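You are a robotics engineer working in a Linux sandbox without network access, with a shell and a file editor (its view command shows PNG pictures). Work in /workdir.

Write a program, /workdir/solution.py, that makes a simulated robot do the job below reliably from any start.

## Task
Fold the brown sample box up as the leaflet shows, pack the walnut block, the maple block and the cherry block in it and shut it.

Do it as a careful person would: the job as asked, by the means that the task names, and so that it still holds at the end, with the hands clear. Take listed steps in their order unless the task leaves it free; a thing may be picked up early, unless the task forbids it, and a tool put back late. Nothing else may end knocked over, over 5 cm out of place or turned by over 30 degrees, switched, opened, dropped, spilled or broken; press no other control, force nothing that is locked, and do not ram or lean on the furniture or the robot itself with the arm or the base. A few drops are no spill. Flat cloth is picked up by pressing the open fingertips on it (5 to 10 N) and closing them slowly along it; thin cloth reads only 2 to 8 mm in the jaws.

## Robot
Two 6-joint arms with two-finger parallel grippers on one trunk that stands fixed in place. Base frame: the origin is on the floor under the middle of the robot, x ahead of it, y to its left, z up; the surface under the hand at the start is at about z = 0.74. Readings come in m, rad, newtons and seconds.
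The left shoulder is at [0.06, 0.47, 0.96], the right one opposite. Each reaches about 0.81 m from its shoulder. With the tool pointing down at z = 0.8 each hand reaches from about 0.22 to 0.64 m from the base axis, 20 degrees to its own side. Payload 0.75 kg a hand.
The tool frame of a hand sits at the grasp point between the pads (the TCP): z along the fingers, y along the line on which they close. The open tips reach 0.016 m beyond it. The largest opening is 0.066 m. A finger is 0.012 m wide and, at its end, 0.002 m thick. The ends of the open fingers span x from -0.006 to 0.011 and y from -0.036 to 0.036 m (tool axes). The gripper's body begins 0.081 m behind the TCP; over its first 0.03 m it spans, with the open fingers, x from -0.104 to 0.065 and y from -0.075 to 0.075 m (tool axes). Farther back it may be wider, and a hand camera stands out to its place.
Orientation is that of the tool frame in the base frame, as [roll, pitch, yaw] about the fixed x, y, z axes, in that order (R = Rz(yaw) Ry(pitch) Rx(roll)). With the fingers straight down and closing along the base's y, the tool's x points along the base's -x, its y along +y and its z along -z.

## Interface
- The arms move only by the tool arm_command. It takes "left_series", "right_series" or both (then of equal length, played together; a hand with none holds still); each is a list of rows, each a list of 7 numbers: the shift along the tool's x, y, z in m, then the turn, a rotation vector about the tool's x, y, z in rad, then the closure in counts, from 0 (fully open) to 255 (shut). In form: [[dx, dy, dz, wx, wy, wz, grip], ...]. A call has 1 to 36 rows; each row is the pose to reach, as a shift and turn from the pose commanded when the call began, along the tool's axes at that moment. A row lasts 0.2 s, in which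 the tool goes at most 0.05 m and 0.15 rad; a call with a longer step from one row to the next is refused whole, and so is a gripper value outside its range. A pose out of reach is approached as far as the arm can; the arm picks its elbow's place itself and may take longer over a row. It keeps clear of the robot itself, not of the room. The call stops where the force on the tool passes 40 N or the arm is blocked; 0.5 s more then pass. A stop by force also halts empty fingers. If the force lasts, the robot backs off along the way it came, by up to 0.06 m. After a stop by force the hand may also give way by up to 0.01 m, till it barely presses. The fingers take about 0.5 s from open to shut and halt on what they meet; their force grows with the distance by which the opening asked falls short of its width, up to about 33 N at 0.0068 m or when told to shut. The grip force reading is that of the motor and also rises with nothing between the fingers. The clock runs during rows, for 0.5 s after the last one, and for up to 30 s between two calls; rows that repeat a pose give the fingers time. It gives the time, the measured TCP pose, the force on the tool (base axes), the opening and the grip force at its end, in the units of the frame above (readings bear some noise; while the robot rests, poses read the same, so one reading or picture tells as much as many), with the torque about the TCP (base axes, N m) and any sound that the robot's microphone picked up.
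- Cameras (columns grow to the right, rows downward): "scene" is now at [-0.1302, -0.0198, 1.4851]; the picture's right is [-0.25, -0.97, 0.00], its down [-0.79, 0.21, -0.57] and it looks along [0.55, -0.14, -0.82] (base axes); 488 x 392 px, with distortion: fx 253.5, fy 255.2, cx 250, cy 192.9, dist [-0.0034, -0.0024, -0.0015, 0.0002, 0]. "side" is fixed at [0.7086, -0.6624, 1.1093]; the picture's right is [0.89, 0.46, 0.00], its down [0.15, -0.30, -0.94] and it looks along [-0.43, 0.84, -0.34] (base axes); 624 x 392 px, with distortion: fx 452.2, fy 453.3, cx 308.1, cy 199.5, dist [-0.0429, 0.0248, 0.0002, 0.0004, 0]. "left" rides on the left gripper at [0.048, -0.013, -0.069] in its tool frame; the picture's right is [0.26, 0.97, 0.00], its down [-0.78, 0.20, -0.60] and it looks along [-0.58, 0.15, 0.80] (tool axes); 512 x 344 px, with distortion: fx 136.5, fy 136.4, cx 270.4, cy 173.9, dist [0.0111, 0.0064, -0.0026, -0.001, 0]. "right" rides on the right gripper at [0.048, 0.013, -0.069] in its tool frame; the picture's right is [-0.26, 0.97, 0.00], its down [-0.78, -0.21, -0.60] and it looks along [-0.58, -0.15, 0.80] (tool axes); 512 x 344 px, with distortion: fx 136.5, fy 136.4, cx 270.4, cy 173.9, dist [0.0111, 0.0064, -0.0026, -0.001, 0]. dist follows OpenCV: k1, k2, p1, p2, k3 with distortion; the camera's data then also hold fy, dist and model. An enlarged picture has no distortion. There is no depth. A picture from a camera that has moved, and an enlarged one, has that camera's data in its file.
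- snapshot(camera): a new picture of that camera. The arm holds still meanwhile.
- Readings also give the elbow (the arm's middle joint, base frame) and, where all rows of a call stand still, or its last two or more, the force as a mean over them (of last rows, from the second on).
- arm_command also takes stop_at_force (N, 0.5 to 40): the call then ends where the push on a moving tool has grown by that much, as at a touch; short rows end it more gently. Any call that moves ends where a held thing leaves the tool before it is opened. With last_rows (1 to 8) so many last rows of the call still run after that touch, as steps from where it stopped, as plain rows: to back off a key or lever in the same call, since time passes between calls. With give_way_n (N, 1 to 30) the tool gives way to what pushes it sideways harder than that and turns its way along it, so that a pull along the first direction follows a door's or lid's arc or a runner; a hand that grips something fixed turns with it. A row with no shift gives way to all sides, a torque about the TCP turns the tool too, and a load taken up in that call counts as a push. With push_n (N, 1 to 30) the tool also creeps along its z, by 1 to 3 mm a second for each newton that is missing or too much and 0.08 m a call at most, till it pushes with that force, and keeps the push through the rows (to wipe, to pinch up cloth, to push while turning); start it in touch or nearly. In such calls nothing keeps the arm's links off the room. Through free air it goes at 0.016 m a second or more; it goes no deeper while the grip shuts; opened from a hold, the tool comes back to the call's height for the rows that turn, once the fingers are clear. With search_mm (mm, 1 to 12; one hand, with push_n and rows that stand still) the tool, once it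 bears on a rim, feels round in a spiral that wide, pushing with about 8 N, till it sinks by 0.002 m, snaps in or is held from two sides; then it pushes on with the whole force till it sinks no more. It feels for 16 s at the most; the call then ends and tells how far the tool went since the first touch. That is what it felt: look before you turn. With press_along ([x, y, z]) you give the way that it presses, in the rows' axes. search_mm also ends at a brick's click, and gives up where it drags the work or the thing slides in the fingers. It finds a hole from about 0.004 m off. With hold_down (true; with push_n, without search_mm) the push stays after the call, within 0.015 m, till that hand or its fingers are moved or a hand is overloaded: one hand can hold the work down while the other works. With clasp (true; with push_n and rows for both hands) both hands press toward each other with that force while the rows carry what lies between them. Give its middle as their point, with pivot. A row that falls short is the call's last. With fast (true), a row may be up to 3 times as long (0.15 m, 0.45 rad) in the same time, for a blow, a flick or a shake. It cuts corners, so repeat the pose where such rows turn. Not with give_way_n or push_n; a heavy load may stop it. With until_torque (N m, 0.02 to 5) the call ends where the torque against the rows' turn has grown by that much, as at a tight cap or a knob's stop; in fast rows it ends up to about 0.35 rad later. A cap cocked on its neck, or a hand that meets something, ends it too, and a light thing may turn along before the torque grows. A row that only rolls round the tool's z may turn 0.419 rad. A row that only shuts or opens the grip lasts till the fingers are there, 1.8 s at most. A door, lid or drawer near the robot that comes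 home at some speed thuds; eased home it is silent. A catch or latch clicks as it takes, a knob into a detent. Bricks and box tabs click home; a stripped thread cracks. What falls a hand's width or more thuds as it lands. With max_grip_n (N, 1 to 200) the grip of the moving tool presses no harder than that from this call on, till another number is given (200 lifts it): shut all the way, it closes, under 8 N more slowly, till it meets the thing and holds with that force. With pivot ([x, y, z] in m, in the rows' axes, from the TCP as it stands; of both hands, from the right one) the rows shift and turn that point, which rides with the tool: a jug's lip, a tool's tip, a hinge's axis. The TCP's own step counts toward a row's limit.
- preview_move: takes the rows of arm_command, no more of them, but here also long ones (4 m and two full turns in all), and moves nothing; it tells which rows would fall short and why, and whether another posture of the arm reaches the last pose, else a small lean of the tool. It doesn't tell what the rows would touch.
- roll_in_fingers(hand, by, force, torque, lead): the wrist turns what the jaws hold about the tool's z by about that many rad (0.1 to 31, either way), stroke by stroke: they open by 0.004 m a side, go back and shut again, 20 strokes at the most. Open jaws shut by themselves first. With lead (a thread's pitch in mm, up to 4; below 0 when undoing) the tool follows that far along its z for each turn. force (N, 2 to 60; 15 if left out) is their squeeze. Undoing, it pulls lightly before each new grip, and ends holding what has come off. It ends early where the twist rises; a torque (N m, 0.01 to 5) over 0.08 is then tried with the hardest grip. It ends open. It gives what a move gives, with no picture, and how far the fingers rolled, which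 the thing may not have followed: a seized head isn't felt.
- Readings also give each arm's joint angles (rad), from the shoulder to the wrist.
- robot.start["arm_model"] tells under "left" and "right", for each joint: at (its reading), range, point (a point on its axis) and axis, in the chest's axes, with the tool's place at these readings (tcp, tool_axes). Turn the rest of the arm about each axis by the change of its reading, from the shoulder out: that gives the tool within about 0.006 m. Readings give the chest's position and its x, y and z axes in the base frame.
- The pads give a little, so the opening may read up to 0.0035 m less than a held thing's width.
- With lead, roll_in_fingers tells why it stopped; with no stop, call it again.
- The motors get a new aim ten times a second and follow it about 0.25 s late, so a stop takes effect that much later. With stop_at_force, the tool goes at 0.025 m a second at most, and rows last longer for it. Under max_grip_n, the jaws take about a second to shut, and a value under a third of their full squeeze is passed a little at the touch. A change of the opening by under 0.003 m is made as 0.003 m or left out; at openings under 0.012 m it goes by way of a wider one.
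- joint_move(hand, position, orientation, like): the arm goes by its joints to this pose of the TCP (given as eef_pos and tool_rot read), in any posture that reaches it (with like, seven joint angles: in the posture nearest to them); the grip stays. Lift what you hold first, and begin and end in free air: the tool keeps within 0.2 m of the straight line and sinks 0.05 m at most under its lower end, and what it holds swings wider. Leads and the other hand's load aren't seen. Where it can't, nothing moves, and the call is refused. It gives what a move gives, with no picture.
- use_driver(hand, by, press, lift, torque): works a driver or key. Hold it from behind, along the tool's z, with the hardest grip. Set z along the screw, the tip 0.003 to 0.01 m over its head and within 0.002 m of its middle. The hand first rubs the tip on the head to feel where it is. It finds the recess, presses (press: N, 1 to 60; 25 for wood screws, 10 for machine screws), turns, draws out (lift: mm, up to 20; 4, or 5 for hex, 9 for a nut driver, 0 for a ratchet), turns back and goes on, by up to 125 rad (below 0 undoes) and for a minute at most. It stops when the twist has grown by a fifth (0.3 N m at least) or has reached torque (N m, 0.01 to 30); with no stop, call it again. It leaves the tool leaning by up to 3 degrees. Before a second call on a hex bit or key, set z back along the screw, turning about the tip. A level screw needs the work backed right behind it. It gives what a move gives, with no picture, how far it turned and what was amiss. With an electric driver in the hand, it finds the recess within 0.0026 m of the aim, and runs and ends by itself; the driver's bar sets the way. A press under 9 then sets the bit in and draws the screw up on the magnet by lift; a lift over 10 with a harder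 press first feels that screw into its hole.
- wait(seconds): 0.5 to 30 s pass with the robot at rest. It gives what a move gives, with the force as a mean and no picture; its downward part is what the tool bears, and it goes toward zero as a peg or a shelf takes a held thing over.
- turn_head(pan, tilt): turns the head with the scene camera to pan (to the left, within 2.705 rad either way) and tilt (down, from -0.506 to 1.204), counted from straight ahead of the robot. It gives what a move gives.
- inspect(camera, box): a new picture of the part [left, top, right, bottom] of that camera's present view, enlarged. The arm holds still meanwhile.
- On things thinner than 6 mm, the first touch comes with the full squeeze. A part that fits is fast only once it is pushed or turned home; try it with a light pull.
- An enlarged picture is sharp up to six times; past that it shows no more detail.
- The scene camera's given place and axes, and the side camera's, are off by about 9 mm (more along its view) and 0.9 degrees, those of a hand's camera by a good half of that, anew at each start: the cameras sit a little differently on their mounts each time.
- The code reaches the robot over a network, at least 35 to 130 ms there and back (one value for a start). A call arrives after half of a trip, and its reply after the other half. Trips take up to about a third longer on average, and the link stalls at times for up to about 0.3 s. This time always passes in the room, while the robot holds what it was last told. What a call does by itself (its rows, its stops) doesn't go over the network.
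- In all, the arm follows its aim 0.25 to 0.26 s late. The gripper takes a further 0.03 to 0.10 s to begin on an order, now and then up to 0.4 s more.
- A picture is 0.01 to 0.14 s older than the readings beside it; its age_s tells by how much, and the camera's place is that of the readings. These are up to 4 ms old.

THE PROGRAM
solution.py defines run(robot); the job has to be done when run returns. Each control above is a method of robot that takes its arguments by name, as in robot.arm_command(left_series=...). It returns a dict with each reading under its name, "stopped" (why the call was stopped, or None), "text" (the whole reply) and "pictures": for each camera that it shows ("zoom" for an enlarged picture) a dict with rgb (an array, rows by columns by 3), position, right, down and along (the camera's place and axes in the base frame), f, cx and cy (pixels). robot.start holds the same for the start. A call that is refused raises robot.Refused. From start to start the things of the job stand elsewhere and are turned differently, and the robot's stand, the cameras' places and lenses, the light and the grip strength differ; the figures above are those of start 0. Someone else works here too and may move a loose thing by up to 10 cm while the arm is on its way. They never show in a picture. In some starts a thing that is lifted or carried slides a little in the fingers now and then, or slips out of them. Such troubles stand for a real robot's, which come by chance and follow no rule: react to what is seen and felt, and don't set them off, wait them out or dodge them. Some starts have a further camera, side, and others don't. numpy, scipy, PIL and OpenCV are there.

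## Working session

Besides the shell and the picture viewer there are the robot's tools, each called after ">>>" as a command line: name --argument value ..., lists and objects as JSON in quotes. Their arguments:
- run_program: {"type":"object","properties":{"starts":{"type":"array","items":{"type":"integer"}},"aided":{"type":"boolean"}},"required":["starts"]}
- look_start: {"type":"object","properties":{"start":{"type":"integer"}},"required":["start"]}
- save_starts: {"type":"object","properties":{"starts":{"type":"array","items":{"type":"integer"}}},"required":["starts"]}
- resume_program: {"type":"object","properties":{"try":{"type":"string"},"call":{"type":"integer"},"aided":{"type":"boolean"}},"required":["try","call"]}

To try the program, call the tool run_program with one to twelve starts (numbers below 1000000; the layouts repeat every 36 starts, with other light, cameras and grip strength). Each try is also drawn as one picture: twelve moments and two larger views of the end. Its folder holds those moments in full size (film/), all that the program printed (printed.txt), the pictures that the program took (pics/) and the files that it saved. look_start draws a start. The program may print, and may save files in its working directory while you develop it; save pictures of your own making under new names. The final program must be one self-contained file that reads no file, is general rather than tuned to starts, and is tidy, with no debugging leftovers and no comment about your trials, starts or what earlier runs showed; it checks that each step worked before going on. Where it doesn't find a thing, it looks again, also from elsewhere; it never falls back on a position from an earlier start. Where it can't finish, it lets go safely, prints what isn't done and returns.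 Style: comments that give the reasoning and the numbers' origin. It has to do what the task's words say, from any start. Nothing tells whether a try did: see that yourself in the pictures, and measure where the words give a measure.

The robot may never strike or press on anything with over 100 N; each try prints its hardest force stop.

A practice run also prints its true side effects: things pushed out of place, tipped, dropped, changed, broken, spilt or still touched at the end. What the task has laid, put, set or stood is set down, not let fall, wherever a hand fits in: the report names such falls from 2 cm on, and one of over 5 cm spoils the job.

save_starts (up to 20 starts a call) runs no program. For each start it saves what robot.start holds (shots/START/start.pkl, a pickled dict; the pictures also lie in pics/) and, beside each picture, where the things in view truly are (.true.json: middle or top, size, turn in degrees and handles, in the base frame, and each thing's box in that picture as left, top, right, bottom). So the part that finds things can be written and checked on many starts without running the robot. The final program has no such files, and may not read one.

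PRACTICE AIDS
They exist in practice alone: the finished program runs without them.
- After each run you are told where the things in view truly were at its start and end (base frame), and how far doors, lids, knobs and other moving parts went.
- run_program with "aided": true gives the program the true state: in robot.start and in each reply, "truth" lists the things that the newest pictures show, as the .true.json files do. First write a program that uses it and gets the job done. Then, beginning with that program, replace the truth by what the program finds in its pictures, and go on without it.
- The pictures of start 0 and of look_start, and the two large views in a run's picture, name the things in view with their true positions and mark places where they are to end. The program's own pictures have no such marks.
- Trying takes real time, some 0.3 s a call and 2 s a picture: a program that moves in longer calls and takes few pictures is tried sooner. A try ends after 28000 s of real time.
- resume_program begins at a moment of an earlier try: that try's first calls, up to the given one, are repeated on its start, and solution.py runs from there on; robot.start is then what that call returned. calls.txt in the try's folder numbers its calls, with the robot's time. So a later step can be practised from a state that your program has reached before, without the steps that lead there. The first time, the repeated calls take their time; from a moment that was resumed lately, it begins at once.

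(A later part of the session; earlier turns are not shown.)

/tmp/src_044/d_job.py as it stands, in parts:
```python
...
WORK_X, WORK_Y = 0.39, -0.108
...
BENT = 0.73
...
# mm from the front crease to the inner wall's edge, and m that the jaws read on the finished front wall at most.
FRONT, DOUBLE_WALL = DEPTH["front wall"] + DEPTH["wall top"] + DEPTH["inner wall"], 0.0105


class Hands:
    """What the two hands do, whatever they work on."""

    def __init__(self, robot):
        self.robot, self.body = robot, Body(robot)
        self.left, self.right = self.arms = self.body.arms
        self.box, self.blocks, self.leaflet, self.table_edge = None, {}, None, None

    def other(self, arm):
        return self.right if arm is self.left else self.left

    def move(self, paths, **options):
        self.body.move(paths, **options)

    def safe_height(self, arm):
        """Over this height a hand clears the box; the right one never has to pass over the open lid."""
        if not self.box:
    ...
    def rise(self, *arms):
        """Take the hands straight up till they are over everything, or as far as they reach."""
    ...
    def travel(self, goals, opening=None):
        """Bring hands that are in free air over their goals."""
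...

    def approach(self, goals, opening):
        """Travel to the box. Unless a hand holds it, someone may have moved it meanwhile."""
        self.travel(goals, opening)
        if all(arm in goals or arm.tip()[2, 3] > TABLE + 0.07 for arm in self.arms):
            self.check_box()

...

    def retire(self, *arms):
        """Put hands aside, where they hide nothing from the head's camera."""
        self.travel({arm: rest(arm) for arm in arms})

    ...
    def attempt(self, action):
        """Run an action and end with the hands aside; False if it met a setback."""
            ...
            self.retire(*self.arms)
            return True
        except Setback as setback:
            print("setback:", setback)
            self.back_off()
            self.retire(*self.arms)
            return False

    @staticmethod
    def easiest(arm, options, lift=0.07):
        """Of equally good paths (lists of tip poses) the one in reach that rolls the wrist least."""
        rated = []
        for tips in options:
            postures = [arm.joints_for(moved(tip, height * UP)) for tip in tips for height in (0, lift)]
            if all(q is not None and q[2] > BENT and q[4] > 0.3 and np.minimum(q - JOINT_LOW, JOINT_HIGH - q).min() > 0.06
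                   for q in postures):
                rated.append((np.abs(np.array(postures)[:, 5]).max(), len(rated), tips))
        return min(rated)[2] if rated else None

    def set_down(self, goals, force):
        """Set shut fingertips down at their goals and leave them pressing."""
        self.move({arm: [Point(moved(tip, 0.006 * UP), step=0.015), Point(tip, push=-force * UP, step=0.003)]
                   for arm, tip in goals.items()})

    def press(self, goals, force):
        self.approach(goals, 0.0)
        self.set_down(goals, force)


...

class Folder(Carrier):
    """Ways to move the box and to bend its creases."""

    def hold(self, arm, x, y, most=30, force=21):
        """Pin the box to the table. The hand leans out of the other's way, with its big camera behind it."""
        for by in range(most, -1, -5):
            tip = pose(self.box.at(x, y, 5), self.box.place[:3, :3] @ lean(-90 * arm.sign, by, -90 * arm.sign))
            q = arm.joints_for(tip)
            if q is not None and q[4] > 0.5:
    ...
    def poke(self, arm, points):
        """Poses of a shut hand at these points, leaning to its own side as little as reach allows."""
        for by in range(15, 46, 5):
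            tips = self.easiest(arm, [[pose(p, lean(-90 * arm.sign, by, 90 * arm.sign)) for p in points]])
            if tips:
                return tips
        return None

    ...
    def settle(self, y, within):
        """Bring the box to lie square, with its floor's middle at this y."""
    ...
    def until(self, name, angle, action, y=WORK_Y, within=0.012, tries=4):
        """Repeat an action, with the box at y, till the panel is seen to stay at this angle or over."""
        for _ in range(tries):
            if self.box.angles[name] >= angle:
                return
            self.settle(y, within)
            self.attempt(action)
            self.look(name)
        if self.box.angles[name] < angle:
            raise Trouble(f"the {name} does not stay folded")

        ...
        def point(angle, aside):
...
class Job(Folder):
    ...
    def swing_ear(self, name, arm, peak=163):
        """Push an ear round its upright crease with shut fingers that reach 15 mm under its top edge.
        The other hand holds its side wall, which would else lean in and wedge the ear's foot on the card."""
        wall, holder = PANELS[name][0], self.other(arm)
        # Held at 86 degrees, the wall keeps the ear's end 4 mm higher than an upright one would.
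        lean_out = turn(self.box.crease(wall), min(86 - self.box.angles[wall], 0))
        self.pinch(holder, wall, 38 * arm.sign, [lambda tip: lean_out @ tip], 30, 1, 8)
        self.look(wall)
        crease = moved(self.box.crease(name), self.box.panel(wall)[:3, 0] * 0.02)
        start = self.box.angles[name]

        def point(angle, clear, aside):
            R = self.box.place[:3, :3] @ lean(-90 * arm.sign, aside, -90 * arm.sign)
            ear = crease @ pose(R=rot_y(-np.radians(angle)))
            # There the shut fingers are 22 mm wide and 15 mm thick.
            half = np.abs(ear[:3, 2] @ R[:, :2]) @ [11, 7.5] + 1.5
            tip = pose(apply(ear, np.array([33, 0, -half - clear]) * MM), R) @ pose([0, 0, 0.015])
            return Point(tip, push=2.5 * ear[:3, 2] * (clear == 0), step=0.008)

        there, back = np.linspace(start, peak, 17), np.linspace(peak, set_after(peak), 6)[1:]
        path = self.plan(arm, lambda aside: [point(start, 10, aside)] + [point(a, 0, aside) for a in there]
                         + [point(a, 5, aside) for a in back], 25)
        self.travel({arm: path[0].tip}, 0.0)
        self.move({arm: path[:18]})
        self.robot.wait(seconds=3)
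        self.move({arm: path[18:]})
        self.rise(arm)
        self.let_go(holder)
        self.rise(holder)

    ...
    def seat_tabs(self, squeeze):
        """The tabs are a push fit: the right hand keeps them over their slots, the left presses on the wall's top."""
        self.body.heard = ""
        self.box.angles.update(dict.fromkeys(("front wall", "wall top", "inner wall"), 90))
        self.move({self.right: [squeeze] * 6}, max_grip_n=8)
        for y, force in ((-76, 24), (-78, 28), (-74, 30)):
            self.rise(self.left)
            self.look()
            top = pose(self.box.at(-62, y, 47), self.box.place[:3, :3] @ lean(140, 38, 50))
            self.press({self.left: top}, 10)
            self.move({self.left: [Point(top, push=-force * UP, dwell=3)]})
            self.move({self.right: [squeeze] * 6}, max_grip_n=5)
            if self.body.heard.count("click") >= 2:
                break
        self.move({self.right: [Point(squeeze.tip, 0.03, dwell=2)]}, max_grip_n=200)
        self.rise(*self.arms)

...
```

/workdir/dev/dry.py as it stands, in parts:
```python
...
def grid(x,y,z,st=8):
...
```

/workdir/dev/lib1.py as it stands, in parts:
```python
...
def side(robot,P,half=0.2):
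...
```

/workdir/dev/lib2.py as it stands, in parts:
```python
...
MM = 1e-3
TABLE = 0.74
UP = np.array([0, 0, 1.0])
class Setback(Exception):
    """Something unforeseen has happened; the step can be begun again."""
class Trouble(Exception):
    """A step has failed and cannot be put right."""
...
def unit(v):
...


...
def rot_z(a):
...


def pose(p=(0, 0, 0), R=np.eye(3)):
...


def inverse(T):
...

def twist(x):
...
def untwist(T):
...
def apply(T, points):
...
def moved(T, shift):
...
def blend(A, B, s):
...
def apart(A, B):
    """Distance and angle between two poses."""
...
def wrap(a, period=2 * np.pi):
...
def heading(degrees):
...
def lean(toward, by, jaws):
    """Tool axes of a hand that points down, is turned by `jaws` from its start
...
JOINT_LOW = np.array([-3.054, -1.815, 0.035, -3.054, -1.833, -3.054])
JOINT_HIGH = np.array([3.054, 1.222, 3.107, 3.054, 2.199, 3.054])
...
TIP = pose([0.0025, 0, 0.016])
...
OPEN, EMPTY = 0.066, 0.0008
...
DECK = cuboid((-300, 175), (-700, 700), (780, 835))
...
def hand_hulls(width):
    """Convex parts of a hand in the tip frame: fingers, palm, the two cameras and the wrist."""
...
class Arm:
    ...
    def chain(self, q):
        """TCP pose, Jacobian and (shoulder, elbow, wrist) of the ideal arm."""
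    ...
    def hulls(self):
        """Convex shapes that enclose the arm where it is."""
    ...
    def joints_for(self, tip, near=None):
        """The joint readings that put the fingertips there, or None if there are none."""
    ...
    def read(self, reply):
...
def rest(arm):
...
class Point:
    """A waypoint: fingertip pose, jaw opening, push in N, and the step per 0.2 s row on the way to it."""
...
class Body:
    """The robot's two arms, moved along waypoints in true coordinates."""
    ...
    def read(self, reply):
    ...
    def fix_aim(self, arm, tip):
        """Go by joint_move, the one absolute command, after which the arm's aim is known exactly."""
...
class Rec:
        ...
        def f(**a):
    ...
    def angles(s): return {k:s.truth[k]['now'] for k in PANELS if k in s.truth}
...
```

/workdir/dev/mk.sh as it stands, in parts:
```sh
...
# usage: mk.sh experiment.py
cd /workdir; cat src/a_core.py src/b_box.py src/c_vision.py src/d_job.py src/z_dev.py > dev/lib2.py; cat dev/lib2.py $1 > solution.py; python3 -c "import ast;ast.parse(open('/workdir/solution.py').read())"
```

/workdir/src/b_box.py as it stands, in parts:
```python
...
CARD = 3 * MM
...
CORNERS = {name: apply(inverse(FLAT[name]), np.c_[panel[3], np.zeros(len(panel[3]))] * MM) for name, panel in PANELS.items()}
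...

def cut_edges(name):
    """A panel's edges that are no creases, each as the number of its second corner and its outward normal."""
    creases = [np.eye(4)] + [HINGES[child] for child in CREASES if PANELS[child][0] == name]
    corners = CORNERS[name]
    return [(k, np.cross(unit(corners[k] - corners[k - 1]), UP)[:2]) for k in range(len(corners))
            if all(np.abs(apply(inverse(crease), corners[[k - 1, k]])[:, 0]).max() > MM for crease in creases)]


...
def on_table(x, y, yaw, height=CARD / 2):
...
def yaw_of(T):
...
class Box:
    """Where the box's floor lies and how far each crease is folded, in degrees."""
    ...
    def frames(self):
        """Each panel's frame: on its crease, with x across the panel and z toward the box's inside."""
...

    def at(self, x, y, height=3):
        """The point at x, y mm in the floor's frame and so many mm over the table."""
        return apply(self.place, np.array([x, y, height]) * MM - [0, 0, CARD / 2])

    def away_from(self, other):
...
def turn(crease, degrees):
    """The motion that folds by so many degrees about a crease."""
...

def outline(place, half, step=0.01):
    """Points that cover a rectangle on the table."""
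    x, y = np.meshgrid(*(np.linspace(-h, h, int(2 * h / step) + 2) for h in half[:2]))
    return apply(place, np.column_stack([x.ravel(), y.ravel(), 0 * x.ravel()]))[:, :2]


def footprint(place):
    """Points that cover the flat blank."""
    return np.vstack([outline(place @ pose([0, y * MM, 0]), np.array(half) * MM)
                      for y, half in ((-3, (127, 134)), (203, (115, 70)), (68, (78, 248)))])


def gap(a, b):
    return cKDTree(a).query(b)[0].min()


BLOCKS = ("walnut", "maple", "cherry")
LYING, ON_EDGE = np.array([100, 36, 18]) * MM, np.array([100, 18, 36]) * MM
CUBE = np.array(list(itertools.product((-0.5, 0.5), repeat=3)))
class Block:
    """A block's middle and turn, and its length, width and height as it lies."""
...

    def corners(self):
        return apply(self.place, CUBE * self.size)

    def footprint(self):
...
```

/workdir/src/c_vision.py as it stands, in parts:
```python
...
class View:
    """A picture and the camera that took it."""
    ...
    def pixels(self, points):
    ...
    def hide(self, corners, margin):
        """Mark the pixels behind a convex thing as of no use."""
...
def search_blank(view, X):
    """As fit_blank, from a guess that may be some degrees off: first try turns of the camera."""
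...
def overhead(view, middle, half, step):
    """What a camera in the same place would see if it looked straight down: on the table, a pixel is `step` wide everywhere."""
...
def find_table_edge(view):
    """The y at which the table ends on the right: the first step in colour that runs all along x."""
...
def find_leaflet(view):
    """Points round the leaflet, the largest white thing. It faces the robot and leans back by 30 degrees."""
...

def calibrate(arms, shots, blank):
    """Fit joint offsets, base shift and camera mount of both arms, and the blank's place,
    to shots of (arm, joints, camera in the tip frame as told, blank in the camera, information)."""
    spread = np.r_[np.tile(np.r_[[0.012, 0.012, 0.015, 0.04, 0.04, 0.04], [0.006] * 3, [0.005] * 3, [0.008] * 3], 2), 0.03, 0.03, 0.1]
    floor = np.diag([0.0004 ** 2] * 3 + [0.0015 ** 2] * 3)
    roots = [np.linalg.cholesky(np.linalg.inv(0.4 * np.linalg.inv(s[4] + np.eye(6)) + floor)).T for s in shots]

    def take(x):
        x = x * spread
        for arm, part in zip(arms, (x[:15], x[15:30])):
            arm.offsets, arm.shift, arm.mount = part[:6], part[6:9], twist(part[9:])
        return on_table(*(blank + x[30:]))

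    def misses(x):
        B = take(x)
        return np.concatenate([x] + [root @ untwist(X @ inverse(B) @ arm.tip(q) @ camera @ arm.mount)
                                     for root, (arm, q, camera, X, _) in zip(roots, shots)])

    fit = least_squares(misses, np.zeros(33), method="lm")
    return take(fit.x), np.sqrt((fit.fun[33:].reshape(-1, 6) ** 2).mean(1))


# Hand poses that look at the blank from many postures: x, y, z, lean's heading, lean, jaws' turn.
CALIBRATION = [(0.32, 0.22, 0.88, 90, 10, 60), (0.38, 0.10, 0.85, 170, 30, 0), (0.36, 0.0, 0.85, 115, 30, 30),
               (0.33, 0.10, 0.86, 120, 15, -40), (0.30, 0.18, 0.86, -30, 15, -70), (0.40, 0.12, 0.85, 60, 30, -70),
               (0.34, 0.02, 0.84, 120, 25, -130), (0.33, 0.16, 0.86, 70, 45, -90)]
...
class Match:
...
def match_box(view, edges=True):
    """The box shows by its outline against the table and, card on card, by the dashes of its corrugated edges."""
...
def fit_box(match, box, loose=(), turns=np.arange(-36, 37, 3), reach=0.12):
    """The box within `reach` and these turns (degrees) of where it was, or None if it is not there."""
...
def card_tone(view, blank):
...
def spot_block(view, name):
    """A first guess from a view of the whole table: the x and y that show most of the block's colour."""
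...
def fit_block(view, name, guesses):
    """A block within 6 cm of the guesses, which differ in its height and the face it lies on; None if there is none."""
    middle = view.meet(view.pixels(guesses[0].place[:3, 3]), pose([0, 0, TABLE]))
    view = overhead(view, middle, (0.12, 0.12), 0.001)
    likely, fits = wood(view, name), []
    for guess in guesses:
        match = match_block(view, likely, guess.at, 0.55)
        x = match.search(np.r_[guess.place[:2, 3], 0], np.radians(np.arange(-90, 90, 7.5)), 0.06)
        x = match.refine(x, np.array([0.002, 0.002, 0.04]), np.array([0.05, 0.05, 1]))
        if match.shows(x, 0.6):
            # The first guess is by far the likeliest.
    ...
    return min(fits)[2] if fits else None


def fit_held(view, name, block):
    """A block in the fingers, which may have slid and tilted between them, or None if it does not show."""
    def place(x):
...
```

View /workdir/m.png

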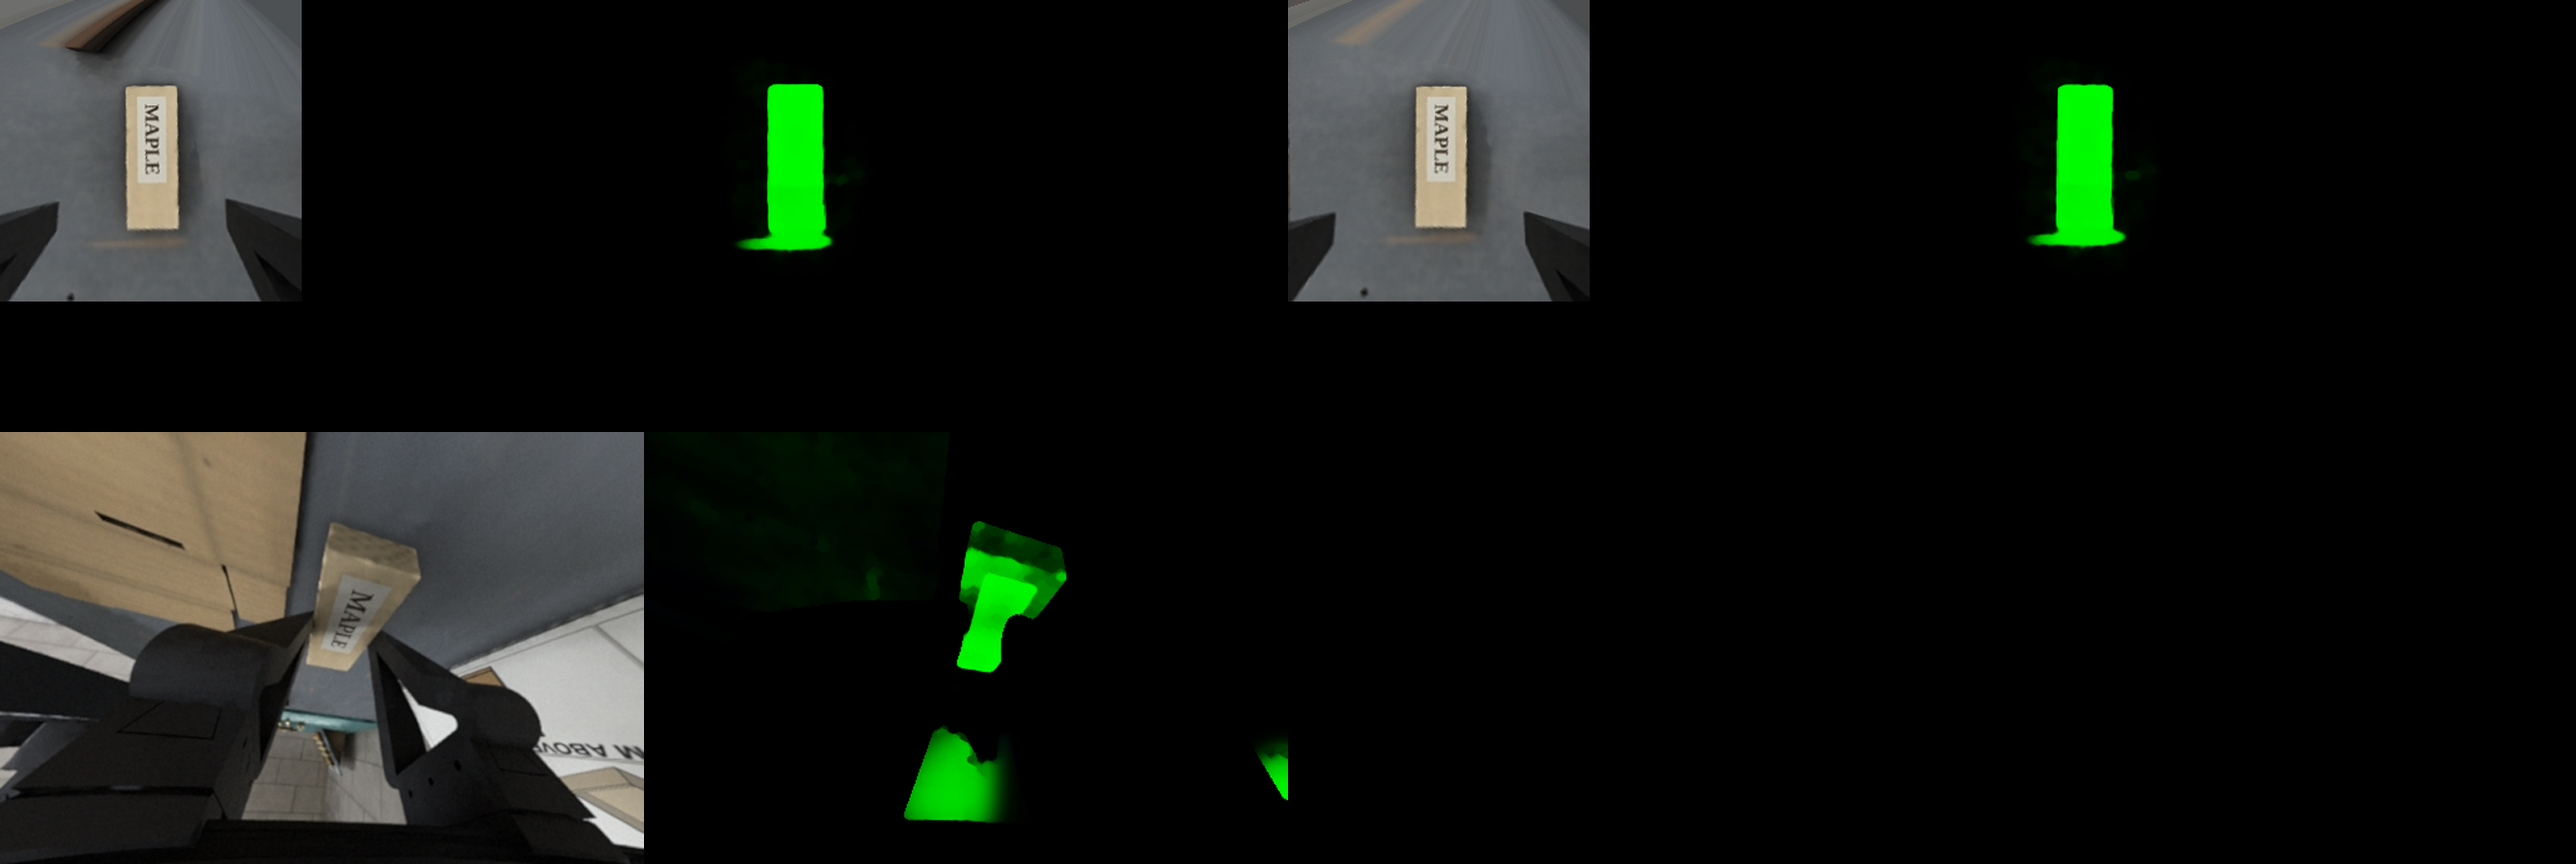

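```bash
cd /workdir && grep -h "^cal\|^G " runs/04[34]*/out.txt | paste - - | cut -c1-130 && python3 - <<'E'
p='src/c_vision.py'; s=open(p).read()
s=s.replace('''# Hand poses that look at the blank''','''def head_error(view, blank):
    """The motion that takes the head's camera from its given place to where it sees the blank as the hands do."""
    X, information, count, _ = search_blank(view, inverse(view.told) @ blank)
    root = whitener(information, 0.0004)
    spread = np.array([0.007, 0.007, 0.012, 0.012, 0.012, 0.012])
    fit = least_squares(lambda x: np.r_[x, root @ untwist(X @ inverse(blank) @ view.told @ twist(x * spread))], np.zeros(6), method="lm")
    return view.told @ twist(fit.x * spread) @ inverse(view.told) if count > 40 else None


# Hand poses that look at the blank''')
s=s.replace('''def calibrate(arms, shots, blank):''','''def whitener(information, turn):
    """The matrix that scales a pose's error to unit spread. No pose is trusted to under 0.4 mm and this turn."""
    floor = np.diag([0.0004 ** 2] * 3 + [turn ** 2] * 3)
    return np.linalg.cholesky(np.linalg.inv(0.4 * np.linalg.inv(information + np.eye(6)) + floor)).T


def calibrate(arms, shots, blank):''')
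s=s.replace('''    floor = np.diag([0.0004 ** 2] * 3 + [0.0015 ** 2] * 3)
    roots = [np.linalg.cholesky(np.linalg.inv(0.4 * np.linalg.inv(s[4] + np.eye(6)) + floor)).T for s in shots]
''','''    roots = [whitener(shot[4], 0.0015) for shot in shots]
''')
s=s.replace("which differ in its height and the face it lies on","which differ in the face it lies on")
open(p,'w').write(s)

p='src/b_box.py'; s=open(p).read()
s=s.replace('''    def at(self, x, y, height=3):''','''    def surface(self):
        """Points that cover all panels."""
        return np.vstack([apply(frame, GRIDS[name]) for name, frame in self.frames().items()])

    def at(self, x, y, height=3):''')
s=s.replace('''def cut_edges(name):''','''def grid(low, high, step=0.01):
    """Points that cover a rectangle in the xy plane."""
    x, y = np.meshgrid(*(np.linspace(a, b, int((b - a) / step) + 2) for a, b in zip(low[:2], high[:2])))
    return np.column_stack([x.ravel(), y.ravel(), 0 * x.ravel()])


GRIDS = {name: grid(corners.min(0), corners.max(0)) for name, corners in CORNERS.items()}


def cut_edges(name):''')
a=s.index('def outline(place'); b=s.index('def footprint(place)')
s=s[:a]+'''def outline(place, half):
    """The x and y of points that cover a rectangle about a frame's origin."""
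    return apply(place, grid(-np.array(half), half))[:, :2]


'''+s[b:]
a=s.index('def footprint(place)'); b=s.index('def gap(a, b)')
s=s[:a]+'''def footprint(place):
    """The x and y of points that cover the flat blank."""
    return Box(place).surface()[:, :2]


'''+s[b:]
s=s.replace('''    def corners(self):
        return apply(self.place, CUBE * self.size)
''','''    def on_edge(self):
        return Block(moved(self.place, UP * (ON_EDGE[2] - self.size[2]) / 2), ON_EDGE)

    def covers(self, other):
        """Whether their footprints share more than an error of measurement explains."""
        local = apply(inverse(self.place), np.insert(other.footprint(), 2, 0, 1))
        return (np.abs(local[:, :2]) < self.size[:2] / 2 - 0.005).all(1).any()

    def corners(self):
        return apply(self.place, CUBE * self.size)
''')
open(p,'w').write(s)

p='src/d_job.py'; s=open(p).read()
a=s.index('class Hands:'); b=s.index('    def other(self, arm):')
s=s[:a]+'''class Hands:
    """What the two hands do, whatever they work on."""

    def __init__(self, robot):
        self.robot, self.body = robot, Body(robot)
        self.left, self.right = self.arms = self.body.arms
        self.box = None

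'''+s[b:]
a=s.index('    def approach(self'); b=s.index('    def retire(self')
s=s[:a]+s[b:]
a=s.index('    def press(self, goals'); b=s.index('class Folder(Carrier)')
s=s[:a].rstrip('\n')+'''


class Watcher(Hands):
    """Keeps track of the box and the blocks, mainly with the head's camera."""

    def __init__(self, robot):
        super().__init__(robot)
        self.blocks, self.leaflet, self.table_edge = {}, None, None
        self.head, self.head_error, self.card = None, np.eye(4), {}

    def zoom(self, point, half):
        """An enlarged picture from the head that spans `half` to either side of a point."""
        size = np.array([self.head.width, self.head.height]) - 1
        share = np.clip(2 * half * self.head.f[0] / np.linalg.norm(point - self.head.pose[:3, 3]) / size[0], 1 / 6, 1)
        corner = np.clip(self.head.pixels(np.array(point)) - share * size / 2, 0, (1 - share) * size)
        reply = self.robot.inspect(camera="scene", box=np.r_[corner, corner + share * size].round().astype(int).tolist())
        view = View(reply["pictures"]["zoom"], self.card.get("scene"))
        view.pose = self.head_error @ view.told
        for hull in [DECK, self.leaflet] + self.left.hulls() + self.right.hulls():
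            view.hide(hull, 4)
        return view

    def hand_view(self, arm):
        view = View(self.robot.snapshot(camera=arm.name)["pictures"][arm.name], self.card.get(arm.name))
        view.in_hand = inverse(arm.chain(arm.q)[0] @ TIP) @ view.told
        view.pose = arm.tip() @ view.in_hand @ arm.mount
        for hull in [DECK, self.leaflet] + arm.hulls()[:2]:
            view.hide(hull, 6)
        return view

    def surveys(self):
        """Views of the whole table: from the head, and then from each hand for what is hidden from there."""
        yield self.zoom([0.46, 0, TABLE], 0.6)
        for arm in self.arms:
            self.travel({arm: pose([0.38, -0.17 * arm.sign, 1.0], lean(180, 15, 0))}, OPEN)
            view = self.hand_view(arm)
            self.retire(arm)
            yield view

    def glance(self, *loose):
        """Update the box from a close picture; False if it is not within 12 cm of where it was."""
        for _ in range(3):
            before = self.box
            view = self.zoom(before.at(0, 65), 0.29)
            for block in self.blocks.values():
                view.hide(block.corners(), 4)
            # Once the lid is bent over, its print would pass for cut edges.
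            match = match_box(overhead(view, before.at(40, 65), (0.22, 0.28), 0.0015), before.angles["lid"] < 30)
            found = fit_box(match, before, loose)
            if not found:
                return False
            self.box = found
            if found.away_from(before) < 0.03:
                break
        return True

    def look(self, *loose):
        """Find the box, wherever it is, while the hands are free. The loose panels may stand at any angle."""
        if self.box and self.glance(*loose):
            return
        guess = Box(on_table(WORK_X, 0, 0), self.box.angles if self.box else ())
        for view in self.surveys():
            match = match_box(overhead(view, (0.42, 0.07), (0.27, 0.48), 0.002), False)
            found = fit_box(match, guess, loose, np.arange(-180, 180, 5), 0.3)
            if found:
                self.box = found
                self.glance(*loose)
                return
        raise Trouble("the box cannot be found")

    def check_box(self):
        before = self.box
        if not self.glance() or self.box.away_from(before) > 0.008:
            raise Setback("the box is no longer where it was")

    def approach(self, goals, opening):
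        """Travel to the box. Unless a hand holds it, someone may have moved it meanwhile."""
        self.travel(goals, opening)
        if all(arm in goals or arm.tip()[2, 3] > TABLE + 0.07 for arm in self.arms):
            self.check_box()

    def press(self, goals, force):
        self.approach(goals, 0.0)
        self.set_down(goals, force)

    def find_blocks(self):
        """Find the blocks that show; one may be missing for lying under another."""
        card, blocks = self.box.surface(), {}
        for count, view in enumerate(self.surveys()):
            table = overhead(view, (0.47, (self.table_edge + 0.55) / 2), (0.27, (0.55 - self.table_edge) / 2), 0.002)
            for name in [name for name in BLOCKS if name not in blocks]:
                spot = spot_block(table, name)
                on_card = gap(card[card[:, 2] < TABLE + 2 * CARD, :2], [spot]) < 0.008
                guess = Block(on_table(*spot, 0, LYING[2] / 2 + CARD * on_card))
                close = view if count else self.zoom(guess.place[:3, 3], 0.16)
                if self.box.angles["near side"] > 30:
                    close.hide(self.box.corners("near side"), 2)
                found = fit_block(close, name, [guess])
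                if found:
                    blocks[name] = found
            if len(blocks) == len(BLOCKS):
                break
        self.blocks = blocks

    def block_shift(self, name, arm):
        """How a block's place differs from what was thought, as the hand over it sees it."""
        block = self.blocks[name]
        seen = fit_block(self.hand_view(arm), name, [block, block.on_edge()])
        if seen:
            by = wrap(yaw_of(seen.place) - yaw_of(block.place), np.pi)
            if np.linalg.norm((seen.place - block.place)[:2, 3]) < 0.02 and abs(by) < 0.25:
                numbers = np.r_[seen.place[:2, 3], yaw_of(block.place) + by]
                self.blocks[name] = seen.at(numbers)
                return block.at(numbers).place @ inverse(block.place)
        raise Setback(f"the {name} block is no longer where it was")

    def shoot_blank(self):
        """Calibrate the arms on pictures of the blank; returns its place, or None if the pictures do not agree."""
        shots, blank, card = [], self.box.place, {arm: [] for arm in self.arms}
        for arm in self.arms:
            for x, y, z, toward, by, jaws in CALIBRATION:
                tip = pose([x, -arm.sign * y, z], lean(-arm.sign * toward, by, -arm.sign * jaws))
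                self.move({arm: [Point(tip, step=0.035, by_joints=True)]}, learn=True)
                view = self.hand_view(arm)
                X, information, count, share = search_blank(view, inverse(view.pose) @ blank)
                if count > 40 and share > 0.7:
                    shots.append((arm, arm.q.copy(), view.in_hand, X, information))
                    card[arm].append(card_tone(view, view.pose @ X))
                    blank, misses = calibrate(self.arms, shots, self.box.numbers()[:3])
            self.retire(arm)
        if min(map(len, card.values())) < 4 or misses.max() > 3:
            return None
        self.card.update({arm.name: np.median(tone, 0) for arm, tone in card.items()})
        return blank

    def begin(self):
        """Hands and cameras are some degrees off their readings. The blank, whose shape is known, serves to calibrate them."""
        self.robot.turn_head(pan=0.0, tilt=1.0)
        for arm in self.arms:
            self.body.fix_aim(arm, rest(arm))
        self.head = View(self.robot.snapshot(camera="scene")["pictures"]["scene"])
        self.leaflet = find_leaflet(self.head)
        for _ in range(3):
            self.look()
            before, blank = self.box, self.shoot_blank()
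            self.look()
            if blank is None or self.box.away_from(before) > 0.003:
                continue
            view = self.zoom(self.box.at(0, 65), 0.3)
            error = head_error(view, blank)
            if error is not None:
                view.pose, self.head.pose = error @ view.told, error @ self.head.told
                self.box, self.head_error, self.card["scene"] = Box(blank), error, card_tone(view, blank)
                self.leaflet, self.table_edge = find_leaflet(self.head), find_table_edge(self.head)
                return
        raise Trouble("the arms could not be calibrated")


class Carrier(Watcher):
    """Handling of the blocks."""

    def other_blocks(self, name):
        return np.vstack([np.full((1, 2), 9.0)] + [block.footprint() for other, block in self.blocks.items() if other != name])

    def arc(self, arm, start, end, load):
        """Tip poses along the joints' own way between two poses, or none if that is out of reach. The load, given by
        its corners in the tip frame, passes 12 mm over blocks and walls, but no higher, in case it slips."""
        ends = [arm.joints_for(tip) for tip in (start, end)]
        if any(q is None for q in ends):
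            return []
        tips = [arm.tip(q) for q in np.linspace(*ends, int(apart(start, end)[0] / 0.025) + 5)]
        card = self.box.surface()
        tree, arc = cKDTree(card[:, :2]), []
        for tip in tips:
            corners = apply(tip, load)
            below = card[sum(tree.query_ball_point(corners[:, :2], 0.06), []), 2]
            arc.append(moved(tip, UP * (below.max(initial=TABLE + CARD + LYING[2]) + 0.012 - corners[:, 2].min())))
        return arc if all(arm.joints_for(tip) is not None for tip in arc) else []

    def clear_way(self, arm, start, end, block):
        """Whether hand and block stay off the deck and the leaflet on the way between two poses."""
        hand, load = np.vstack(hand_hulls(OPEN)), apply(inverse(start), block.corners())
        arc = self.arc(arm, start, end, load)
        corners = np.vstack([apply(start, hand)] + [apply(tip, np.vstack([hand, load])) for tip in arc + [end]])
        (foot, low, _), high = self.leaflet.min(0), self.leaflet[:, 1].max()
        beside = (corners[:, 1] < low - 0.04) | (corners[:, 1] > high + 0.04)
        before = corners[:, 0] < foot - 0.015 + 0.4 * (corners[:, 2] - TABLE)
        on_deck = (corners[:, ::2] < DECK.max(0)[::2] + 0.02).all(1)
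        return bool(arc) and (beside | before).all() and not on_deck.any()

    def grips(self, arm, block, goal):
        """Tip poses for holding a block across its width where it lies and at a goal, or None."""
        for by in range(0, 31, 5):
            # The lower corner of the fingertips stays 7 mm over the block's underside.
            height = 0.007 + 0.006 * np.sin(np.radians(by)) - block.size[2] / 2
            holds = [pose([0, 0, height], lean(0, way * by, jaws)) for way in (1, -1) for jaws in (0, 180)]
            options = [[block.place @ hold, goal @ pose(R=rot_z(end)) @ hold] for hold in holds for end in (0, np.pi)]
            for tips in self.in_reach(arm, options):
                if self.clear_way(arm, *tips, block):
                    return tips
        return None

    def hemmed_in(self, name):
        """Whether another block or a wall leaves no room for an open finger beside this one."""
        card = self.box.surface()
        others = np.vstack([self.other_blocks(name), card[card[:, 2] > TABLE + 0.01, :2]])
        return gap(others, outline(self.blocks[name].place, (0.01, GRIP / 2))) < 0.009

    def work_area(self):
        """Points that cover all places where the box will lie."""
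        work = on_table(WORK_X, WORK_Y, 0)
        return np.vstack([footprint(blend(self.box.place, work, s)) for s in (0, 0.33, 0.67, 1)]
                         + [footprint(on_table(WORK_X, 0.015, 0))])

    def parking(self, name):
        """Free spots right of the work area. From there the blocks get into the box without passing over its lid."""
        area, others, spots = self.work_area(), self.other_blocks(name), []
        for x in (0.40, 0.53, 0.66, 0.27, 0.57):
            for y in np.arange(-0.3, max(self.table_edge + 0.04, -0.435), -0.01):
                spot = Block(on_table(x, y, 0, LYING[2] / 2))
                ground = np.vstack([spot.footprint(), outline(spot.place, (0.02, 0.032))])
                if gap(area, spot.footprint()) > 0.036 and gap(others, ground) > 0.024:
                    spots.append(spot.place)
                    break
        return spots

    def relay(self, name):
        """Free spots in the middle, where the right hand can take over from the left; those on the bare table first."""
        card, others, parking = footprint(self.box.place), self.other_blocks(name), self.parking(name)
        bare, covered = [], []
        for x, y, yaw in itertools.product(np.arange(0.38, 0.53, 0.02), (0, -0.03, 0.03, -0.06), (0, np.pi / 2)):
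            spot = Block(on_table(x, y, yaw, LYING[2] / 2))
            area = spot.footprint()
            if gap(others, area) > 0.035 and area[:, 0].max() < self.leaflet[:, 0].min() - 0.03:
                if gap(card, area) > 0.012:
                    bare.append(spot.place)
                else:
                    covered.append(moved(spot.place, CARD * UP))
        return (spot for spot in bare + covered if any(self.grips(self.right, Block(spot), end) for end in parking))

    def pull(self, name):
        """Draw a block that cannot be gripped toward the nearer arm and into the open, with a fingertip on its top."""
        block, card = self.blocks[name], self.box.surface()
        arm = min(self.arms, key=lambda a: np.linalg.norm(a.shoulder - block.place[:3, 3]))
        toward = np.degrees(np.arctan2(*(arm.shoulder - block.place[:3, 3])[1::-1]))
        others = np.vstack([card[:, :2], self.other_blocks(name)])
        ways = [0.05 * heading(toward + turn) for turn in (0, -25, 25, -50, 50, -90, 90)]
        way = max(ways, key=lambda w: min(gap(others, block.footprint() + w[:2]), 0.02))
        # A finger near the leading edge would tip the block up, so it bears behind the middle.
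        top = block.place[:3, 3] + UP * (block.size[2] / 2 + 0.002) - 0.36 * block.size[1] * unit(way)
        for by in range(20, 56, 5):
            for tips in self.in_reach(arm, [[pose(p, lean(toward, by, toward + 180)) for p in (top, top + way)]]):
                self.travel({arm: tips[0]}, 0.0)
                shift = self.block_shift(name, arm)
                self.set_down({arm: shift @ tips[0]}, 8)
                self.move({arm: [Point(shift @ tips[1], push=-8 * UP + 3 * unit(way), step=0.006)]})
                return self.rise(arm)
        raise Trouble(f"the {name} block is out of reach")

    def check_grip(self, name, arm):
        if abs(arm.width + 0.001 - self.blocks[name].size[1]) > 0.005:
            raise Setback(f"the {name} block is not in the fingers")

    def in_fingers(self, name, arm, planned):
        """A held block's corners in the tip frame, and how far it is off its planned pose along its length."""
        self.check_grip(name, arm)
        block = Block(arm.tip() @ planned, self.blocks[name].size)
        seen = fit_held(self.hand_view(arm), name, block) or block
        distance, angle = apart(seen.place, block.place)
        if distance > 0.025 or angle > 0.26:
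            raise Setback(f"the {name} block sits askew in the fingers")
        return apply(inverse(arm.tip()), seen.corners()), (inverse(block.place) @ seen.place)[0, 3]

    def put(self, name, arm, tip):
        self.check_grip(name, arm)
        self.move({arm: [Point(moved(tip, 0.006 * UP), step=0.012), Point(moved(tip, -0.001 * UP), step=0.003, dwell=1)]})
        self.move({arm: [Point(arm.tip(arm.planned), self.blocks[name].size[1] + 0.005, dwell=2)]})
        self.rise(arm)

    def carry(self, name, arm, start, end):
        """Move a block between two tip poses; after a setback it is put back where it was."""
        self.travel({arm: moved(start, 0.07 * UP)}, GRIP)
        start = self.block_shift(name, arm) @ start
        planned = inverse(start) @ self.blocks[name].place
        self.move({arm: [Point(moved(start, 0.02 * UP), step=0.015), Point(start, step=0.006)]})
        self.move({arm: [Point(start, 0.0, dwell=4)]}, max_grip_n=25)
        try:
            # The grip is looked at once more before the block is raised over a wall.
            for last_leg in (False, True):
                load, off = self.in_fingers(name, arm, planned)
                goal = moved(end, -off * (end @ planned)[:3, 0])
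                arc = self.arc(arm, arm.tip(arm.planned), goal, load)
                if not arc:
                    raise Setback(f"the {name} block cannot be carried to its place")
                leg = arc if last_leg else list(itertools.takewhile(lambda tip: tip[2, 3] < arc[0][2, 3] + 0.02, arc))
                self.move({arm: [Point(leg[0], step=0.012)] + [Point(tip, step=0.03, by_joints=True) for tip in leg[1:]]})
            self.check_box()
            self.put(name, arm, goal)
        except Setback:
            with contextlib.suppress(Setback):
                self.check_grip(name, arm)
                if np.linalg.norm((arm.tip() - start)[:2, 3]) > 0.01:
                    self.rise(arm)
                    self.travel({arm: start})
                self.put(name, arm, start)
            raise
        self.blocks[name] = Block(end @ planned, self.blocks[name].size)

    def clear_block(self, todo):
        """One move toward clearing the work area: the right hand parks, the left one relays, or a block is drawn in."""
        free = [name for name in todo if not self.hemmed_in(name)]
        for arm, spots in ((self.right, self.parking), (self.left, self.relay)):
            for name in sorted(free, key=lambda n: np.linalg.norm(self.blocks[n].place[:3, 3] - arm.shoulder)):
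                for spot in spots(name):
                    tips = self.grips(arm, self.blocks[name], spot)
                    if tips:
                        return self.carry(name, arm, *tips)
        self.pull(min(todo, key=lambda name: self.blocks[name].place[0, 3]))

    def clear_table(self):
        """The blank has to be pulled out to where the blocks lie, so they are put aside first."""
        for _ in range(20):
            self.look()
            self.find_blocks()
            area = self.work_area()
            todo = [name for name, block in self.blocks.items()
                    if block.place[1, 3] > -0.27 or gap(area, block.footprint()) < 0.02]
            if not todo:
                return self.need_all_blocks()
            self.attempt(lambda: self.clear_block(todo))
        raise Trouble("the blocks could not be put aside")

    def need_all_blocks(self):
        for name in BLOCKS:
            if name not in self.blocks:
                raise Trouble(f"the {name} block cannot be found")

    def packed(self, name):
        """Whether a block lies in the box, clear of where the wings and the flap will go."""
        return (np.abs(apply(inverse(self.box.place), self.blocks[name].corners())[:, :2]) < [0.075, 0.07]).all()

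    def pack_block(self, name):
        slot = self.box.place @ pose([SLOTS[name] * MM, 0.002, (CARD + LYING[2]) / 2], rot_z(np.pi / 2))
        tips = not self.hemmed_in(name) and self.grips(self.right, self.blocks[name], slot)
        return self.carry(name, self.right, *tips) if tips else self.pull(name)

    def pack(self):
        for _ in range(12):
            self.look()
            self.settle(0.015, 0.03)
            self.find_blocks()
            todo = [name for name in BLOCKS if name in self.blocks and not self.packed(name)]
            if not todo:
                return self.need_all_blocks()
            self.attempt(lambda: self.pack_block(todo[0]))
        raise Trouble("not all blocks are in the box")


'''+s[b:]
a=s.index('    @staticmethod\n    def easiest'); b=s.index('    def set_down')
s=s[:a]+'''    @staticmethod
    def in_reach(arm, options):
        """Those paths (lists of tip poses) that the arm follows with ease, the one that rolls the wrist least first."""
        rated = []
        for tips in options:
            postures = [arm.joints_for(moved(tip, height * UP)) for tip in tips for height in (0, 0.07)]
            if all(q is not None and q[2] > BENT and q[4] > 0.3 and np.minimum(q - JOINT_LOW, JOINT_HIGH - q).min() > 0.06
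                   for q in postures):
                rated.append((np.abs(np.array(postures)[:, 5]).max(), len(rated), tips))
        return [tips for *_, tips in sorted(rated)]

'''+s[b:]
s=s.replace('''            tips = self.easiest(arm, [[pose(p, lean(-90 * arm.sign, by, 90 * arm.sign)) for p in points]])
            if tips:
                return tips''','''            for tips in self.in_reach(arm, [[pose(p, lean(-90 * arm.sign, by, 90 * arm.sign)) for p in points]]):
                return tips''')
s=s.replace('''FRONT, DOUBLE_WALL =''','''FRONT, DOUBLE_WALL =''').replace('''

class Hands:''','''
# The jaws' opening on the way down to a block: 10 mm to spare on each side.
GRIP = 0.056
# The blocks lie side by side at these x. The middle one goes in last, as a finger has no room between a block and a wall.
SLOTS = {"walnut": 43, "maple": -43, "cherry": 0}
# Panels that may change their angles while the first one is worked on.
LOOSE = {"far side": ("far side", "far front ear", "far back ear"), "near side": ("near side", "near front ear", "near back ear"),
         "back wall": ("back wall", "lid"), "lid": ("back wall", "lid", "flap")}


class Hands:''',1)
s=s.replace('''            self.attempt(action)
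            self.look(name)''','''            self.attempt(action)
            self.look(*LOOSE.get(name, [name]))''')
s=s.replace("        self.look(wall)\n","        self.glance(wall)\n").replace("            self.rise(self.left)\n            self.look()\n","            self.rise(self.left)\n            self.glance()\n")
open(p,'w').write(s)
E
sed -n 1,20p src/d_job.py
```

```text
cal 15 chi max 1.0 moved [0. 0.]	G [-0.705 -2.802  0.     0.     0.    -7.14 ]
cal 16 chi max 1.0 moved [0. 0.]	G [8.468 0.178 0.    0.    0.    0.295]
cal 14 chi max 1.2 moved [0. 0.]	G [3.772 5.687 0.    0.    0.    0.351]
cal 16 chi max 0.9 moved [0. 0.]	G [-3.319 -2.503  0.     0.     0.     6.921]
cal 15 chi max 1.3 moved [0. 0.]	G [ 4.93  -1.357  0.     0.     0.     6.31 ]
cal 15 chi max 1.1 moved [0. 0.]	G [ 4.299 -1.343  0.     0.     0.     3.895]
cal 15 chi max 1.3 moved [0. 0.]	G [-0.138 -0.171  0.     0.     0.     6.616]
cal 15 chi max 1.1 moved [0. 0.]	G [-2.94   0.076  0.     0.     0.     5.059]
cal 15 chi max 1.2 moved [0. 0.]	G [  0.276   0.451   0.      0.      0.    -10.757]
cal 16 chi max 1.3 moved [0. 0.]	G [ 2.387 -0.809  0.     0.     0.    10.035]
cal 16 chi max 0.8 moved [0. 0.]	G [-3.231 -2.743  0.     0.     0.     5.783]
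cal 15 chi max 1.0 moved [0. 0.]	G [ 4.543 -1.63   0.     0.     0.     5.383]
cal 14 chi max 1.0 moved [0. 0.]	G [ 3.527 -4.438  0.     0.     0.    -3.562]


# ---------------------------------------------------------------- the job

# Here both arms reach all creases, and a hand at the near ones clears the robot's deck.
WORK_X, WORK_Y = 0.39, -0.108
# With a straighter elbow than this (rad), the joints' friction reads as 30 N and sets off force stops.
BENT = 0.73
# N m that a crease 150 mm long takes while it gives way.
CREASE_TORQUE = 0.24
# mm from the front crease to the inner wall's edge, and m that the jaws read on the finished front wall at most.
FRONT, DOUBLE_WALL = DEPTH["front wall"] + DEPTH["wall top"] + DEPTH["inner wall"], 0.0105

# The jaws' opening on the way down to a block: 10 mm to spare on each side.
GRIP = 0.056
# The blocks lie side by side at these x. The middle one goes in last, as a finger has no room between a block and a wall.
SLOTS = {"walnut": 43, "maple": -43, "cherry": 0}
# Panels that may change their angles while the first one is worked on.
LOOSE = {"far side": ("far side", "far front ear", "far back ear"), "near side": ("near side", "near front ear", "near back ear"),
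         "back wall": ("back wall", "lid"), "lid": ("back wall", "lid", "flap")}
```

```bash
cd /workdir && ls && ls src dev && wc -l src/*.py && cat dev/mk.sh && cat dev/x1.py
```

```text
dev
m.png
m2.png
pics
runs
shots
solution.py
src
start0
dev:
an1.py
an2.py
an3.py
an4.py
an5.py
b0.py
base0.py
cal_exp.py
col.py
d_job_042.py
dry.py
e1.py
e2.py
e3.py
e4.py
e5.py
e6.py
e7.py
e8.py
e9.py
ev_block.py
ev_box.py
ev_seq.py
exp_base.py
fake.py
flat0.py
kin0.py
lg.py
lib1.py
lib2.py
mk.sh
mont.py
o.sh
old_vision0.py
prim.py
rect.py
s2.py
sh_block.py
sh_fit.py
sum.py
t_all.py
vis.py
x1.py
x2.py
x3.py

src:
a_core.py
b_box.py
c_vision.py
d_job.py
z_dev.py
   369 src/a_core.py
   186 src/b_box.py
   404 src/c_vision.py
   911 src/d_job.py
   130 src/z_dev.py
  2000 total
#!/bin/bash
# usage: mk.sh experiment.py
cd /workdir; cat src/a_core.py src/b_box.py src/c_vision.py src/d_job.py src/z_dev.py > dev/lib2.py; cat dev/lib2.py $1 > solution.py; python3 -c "import ast;ast.parse(open('/workdir/solution.py').read())"
def run(robot):
    play(robot,ALL,quiet=True)
```

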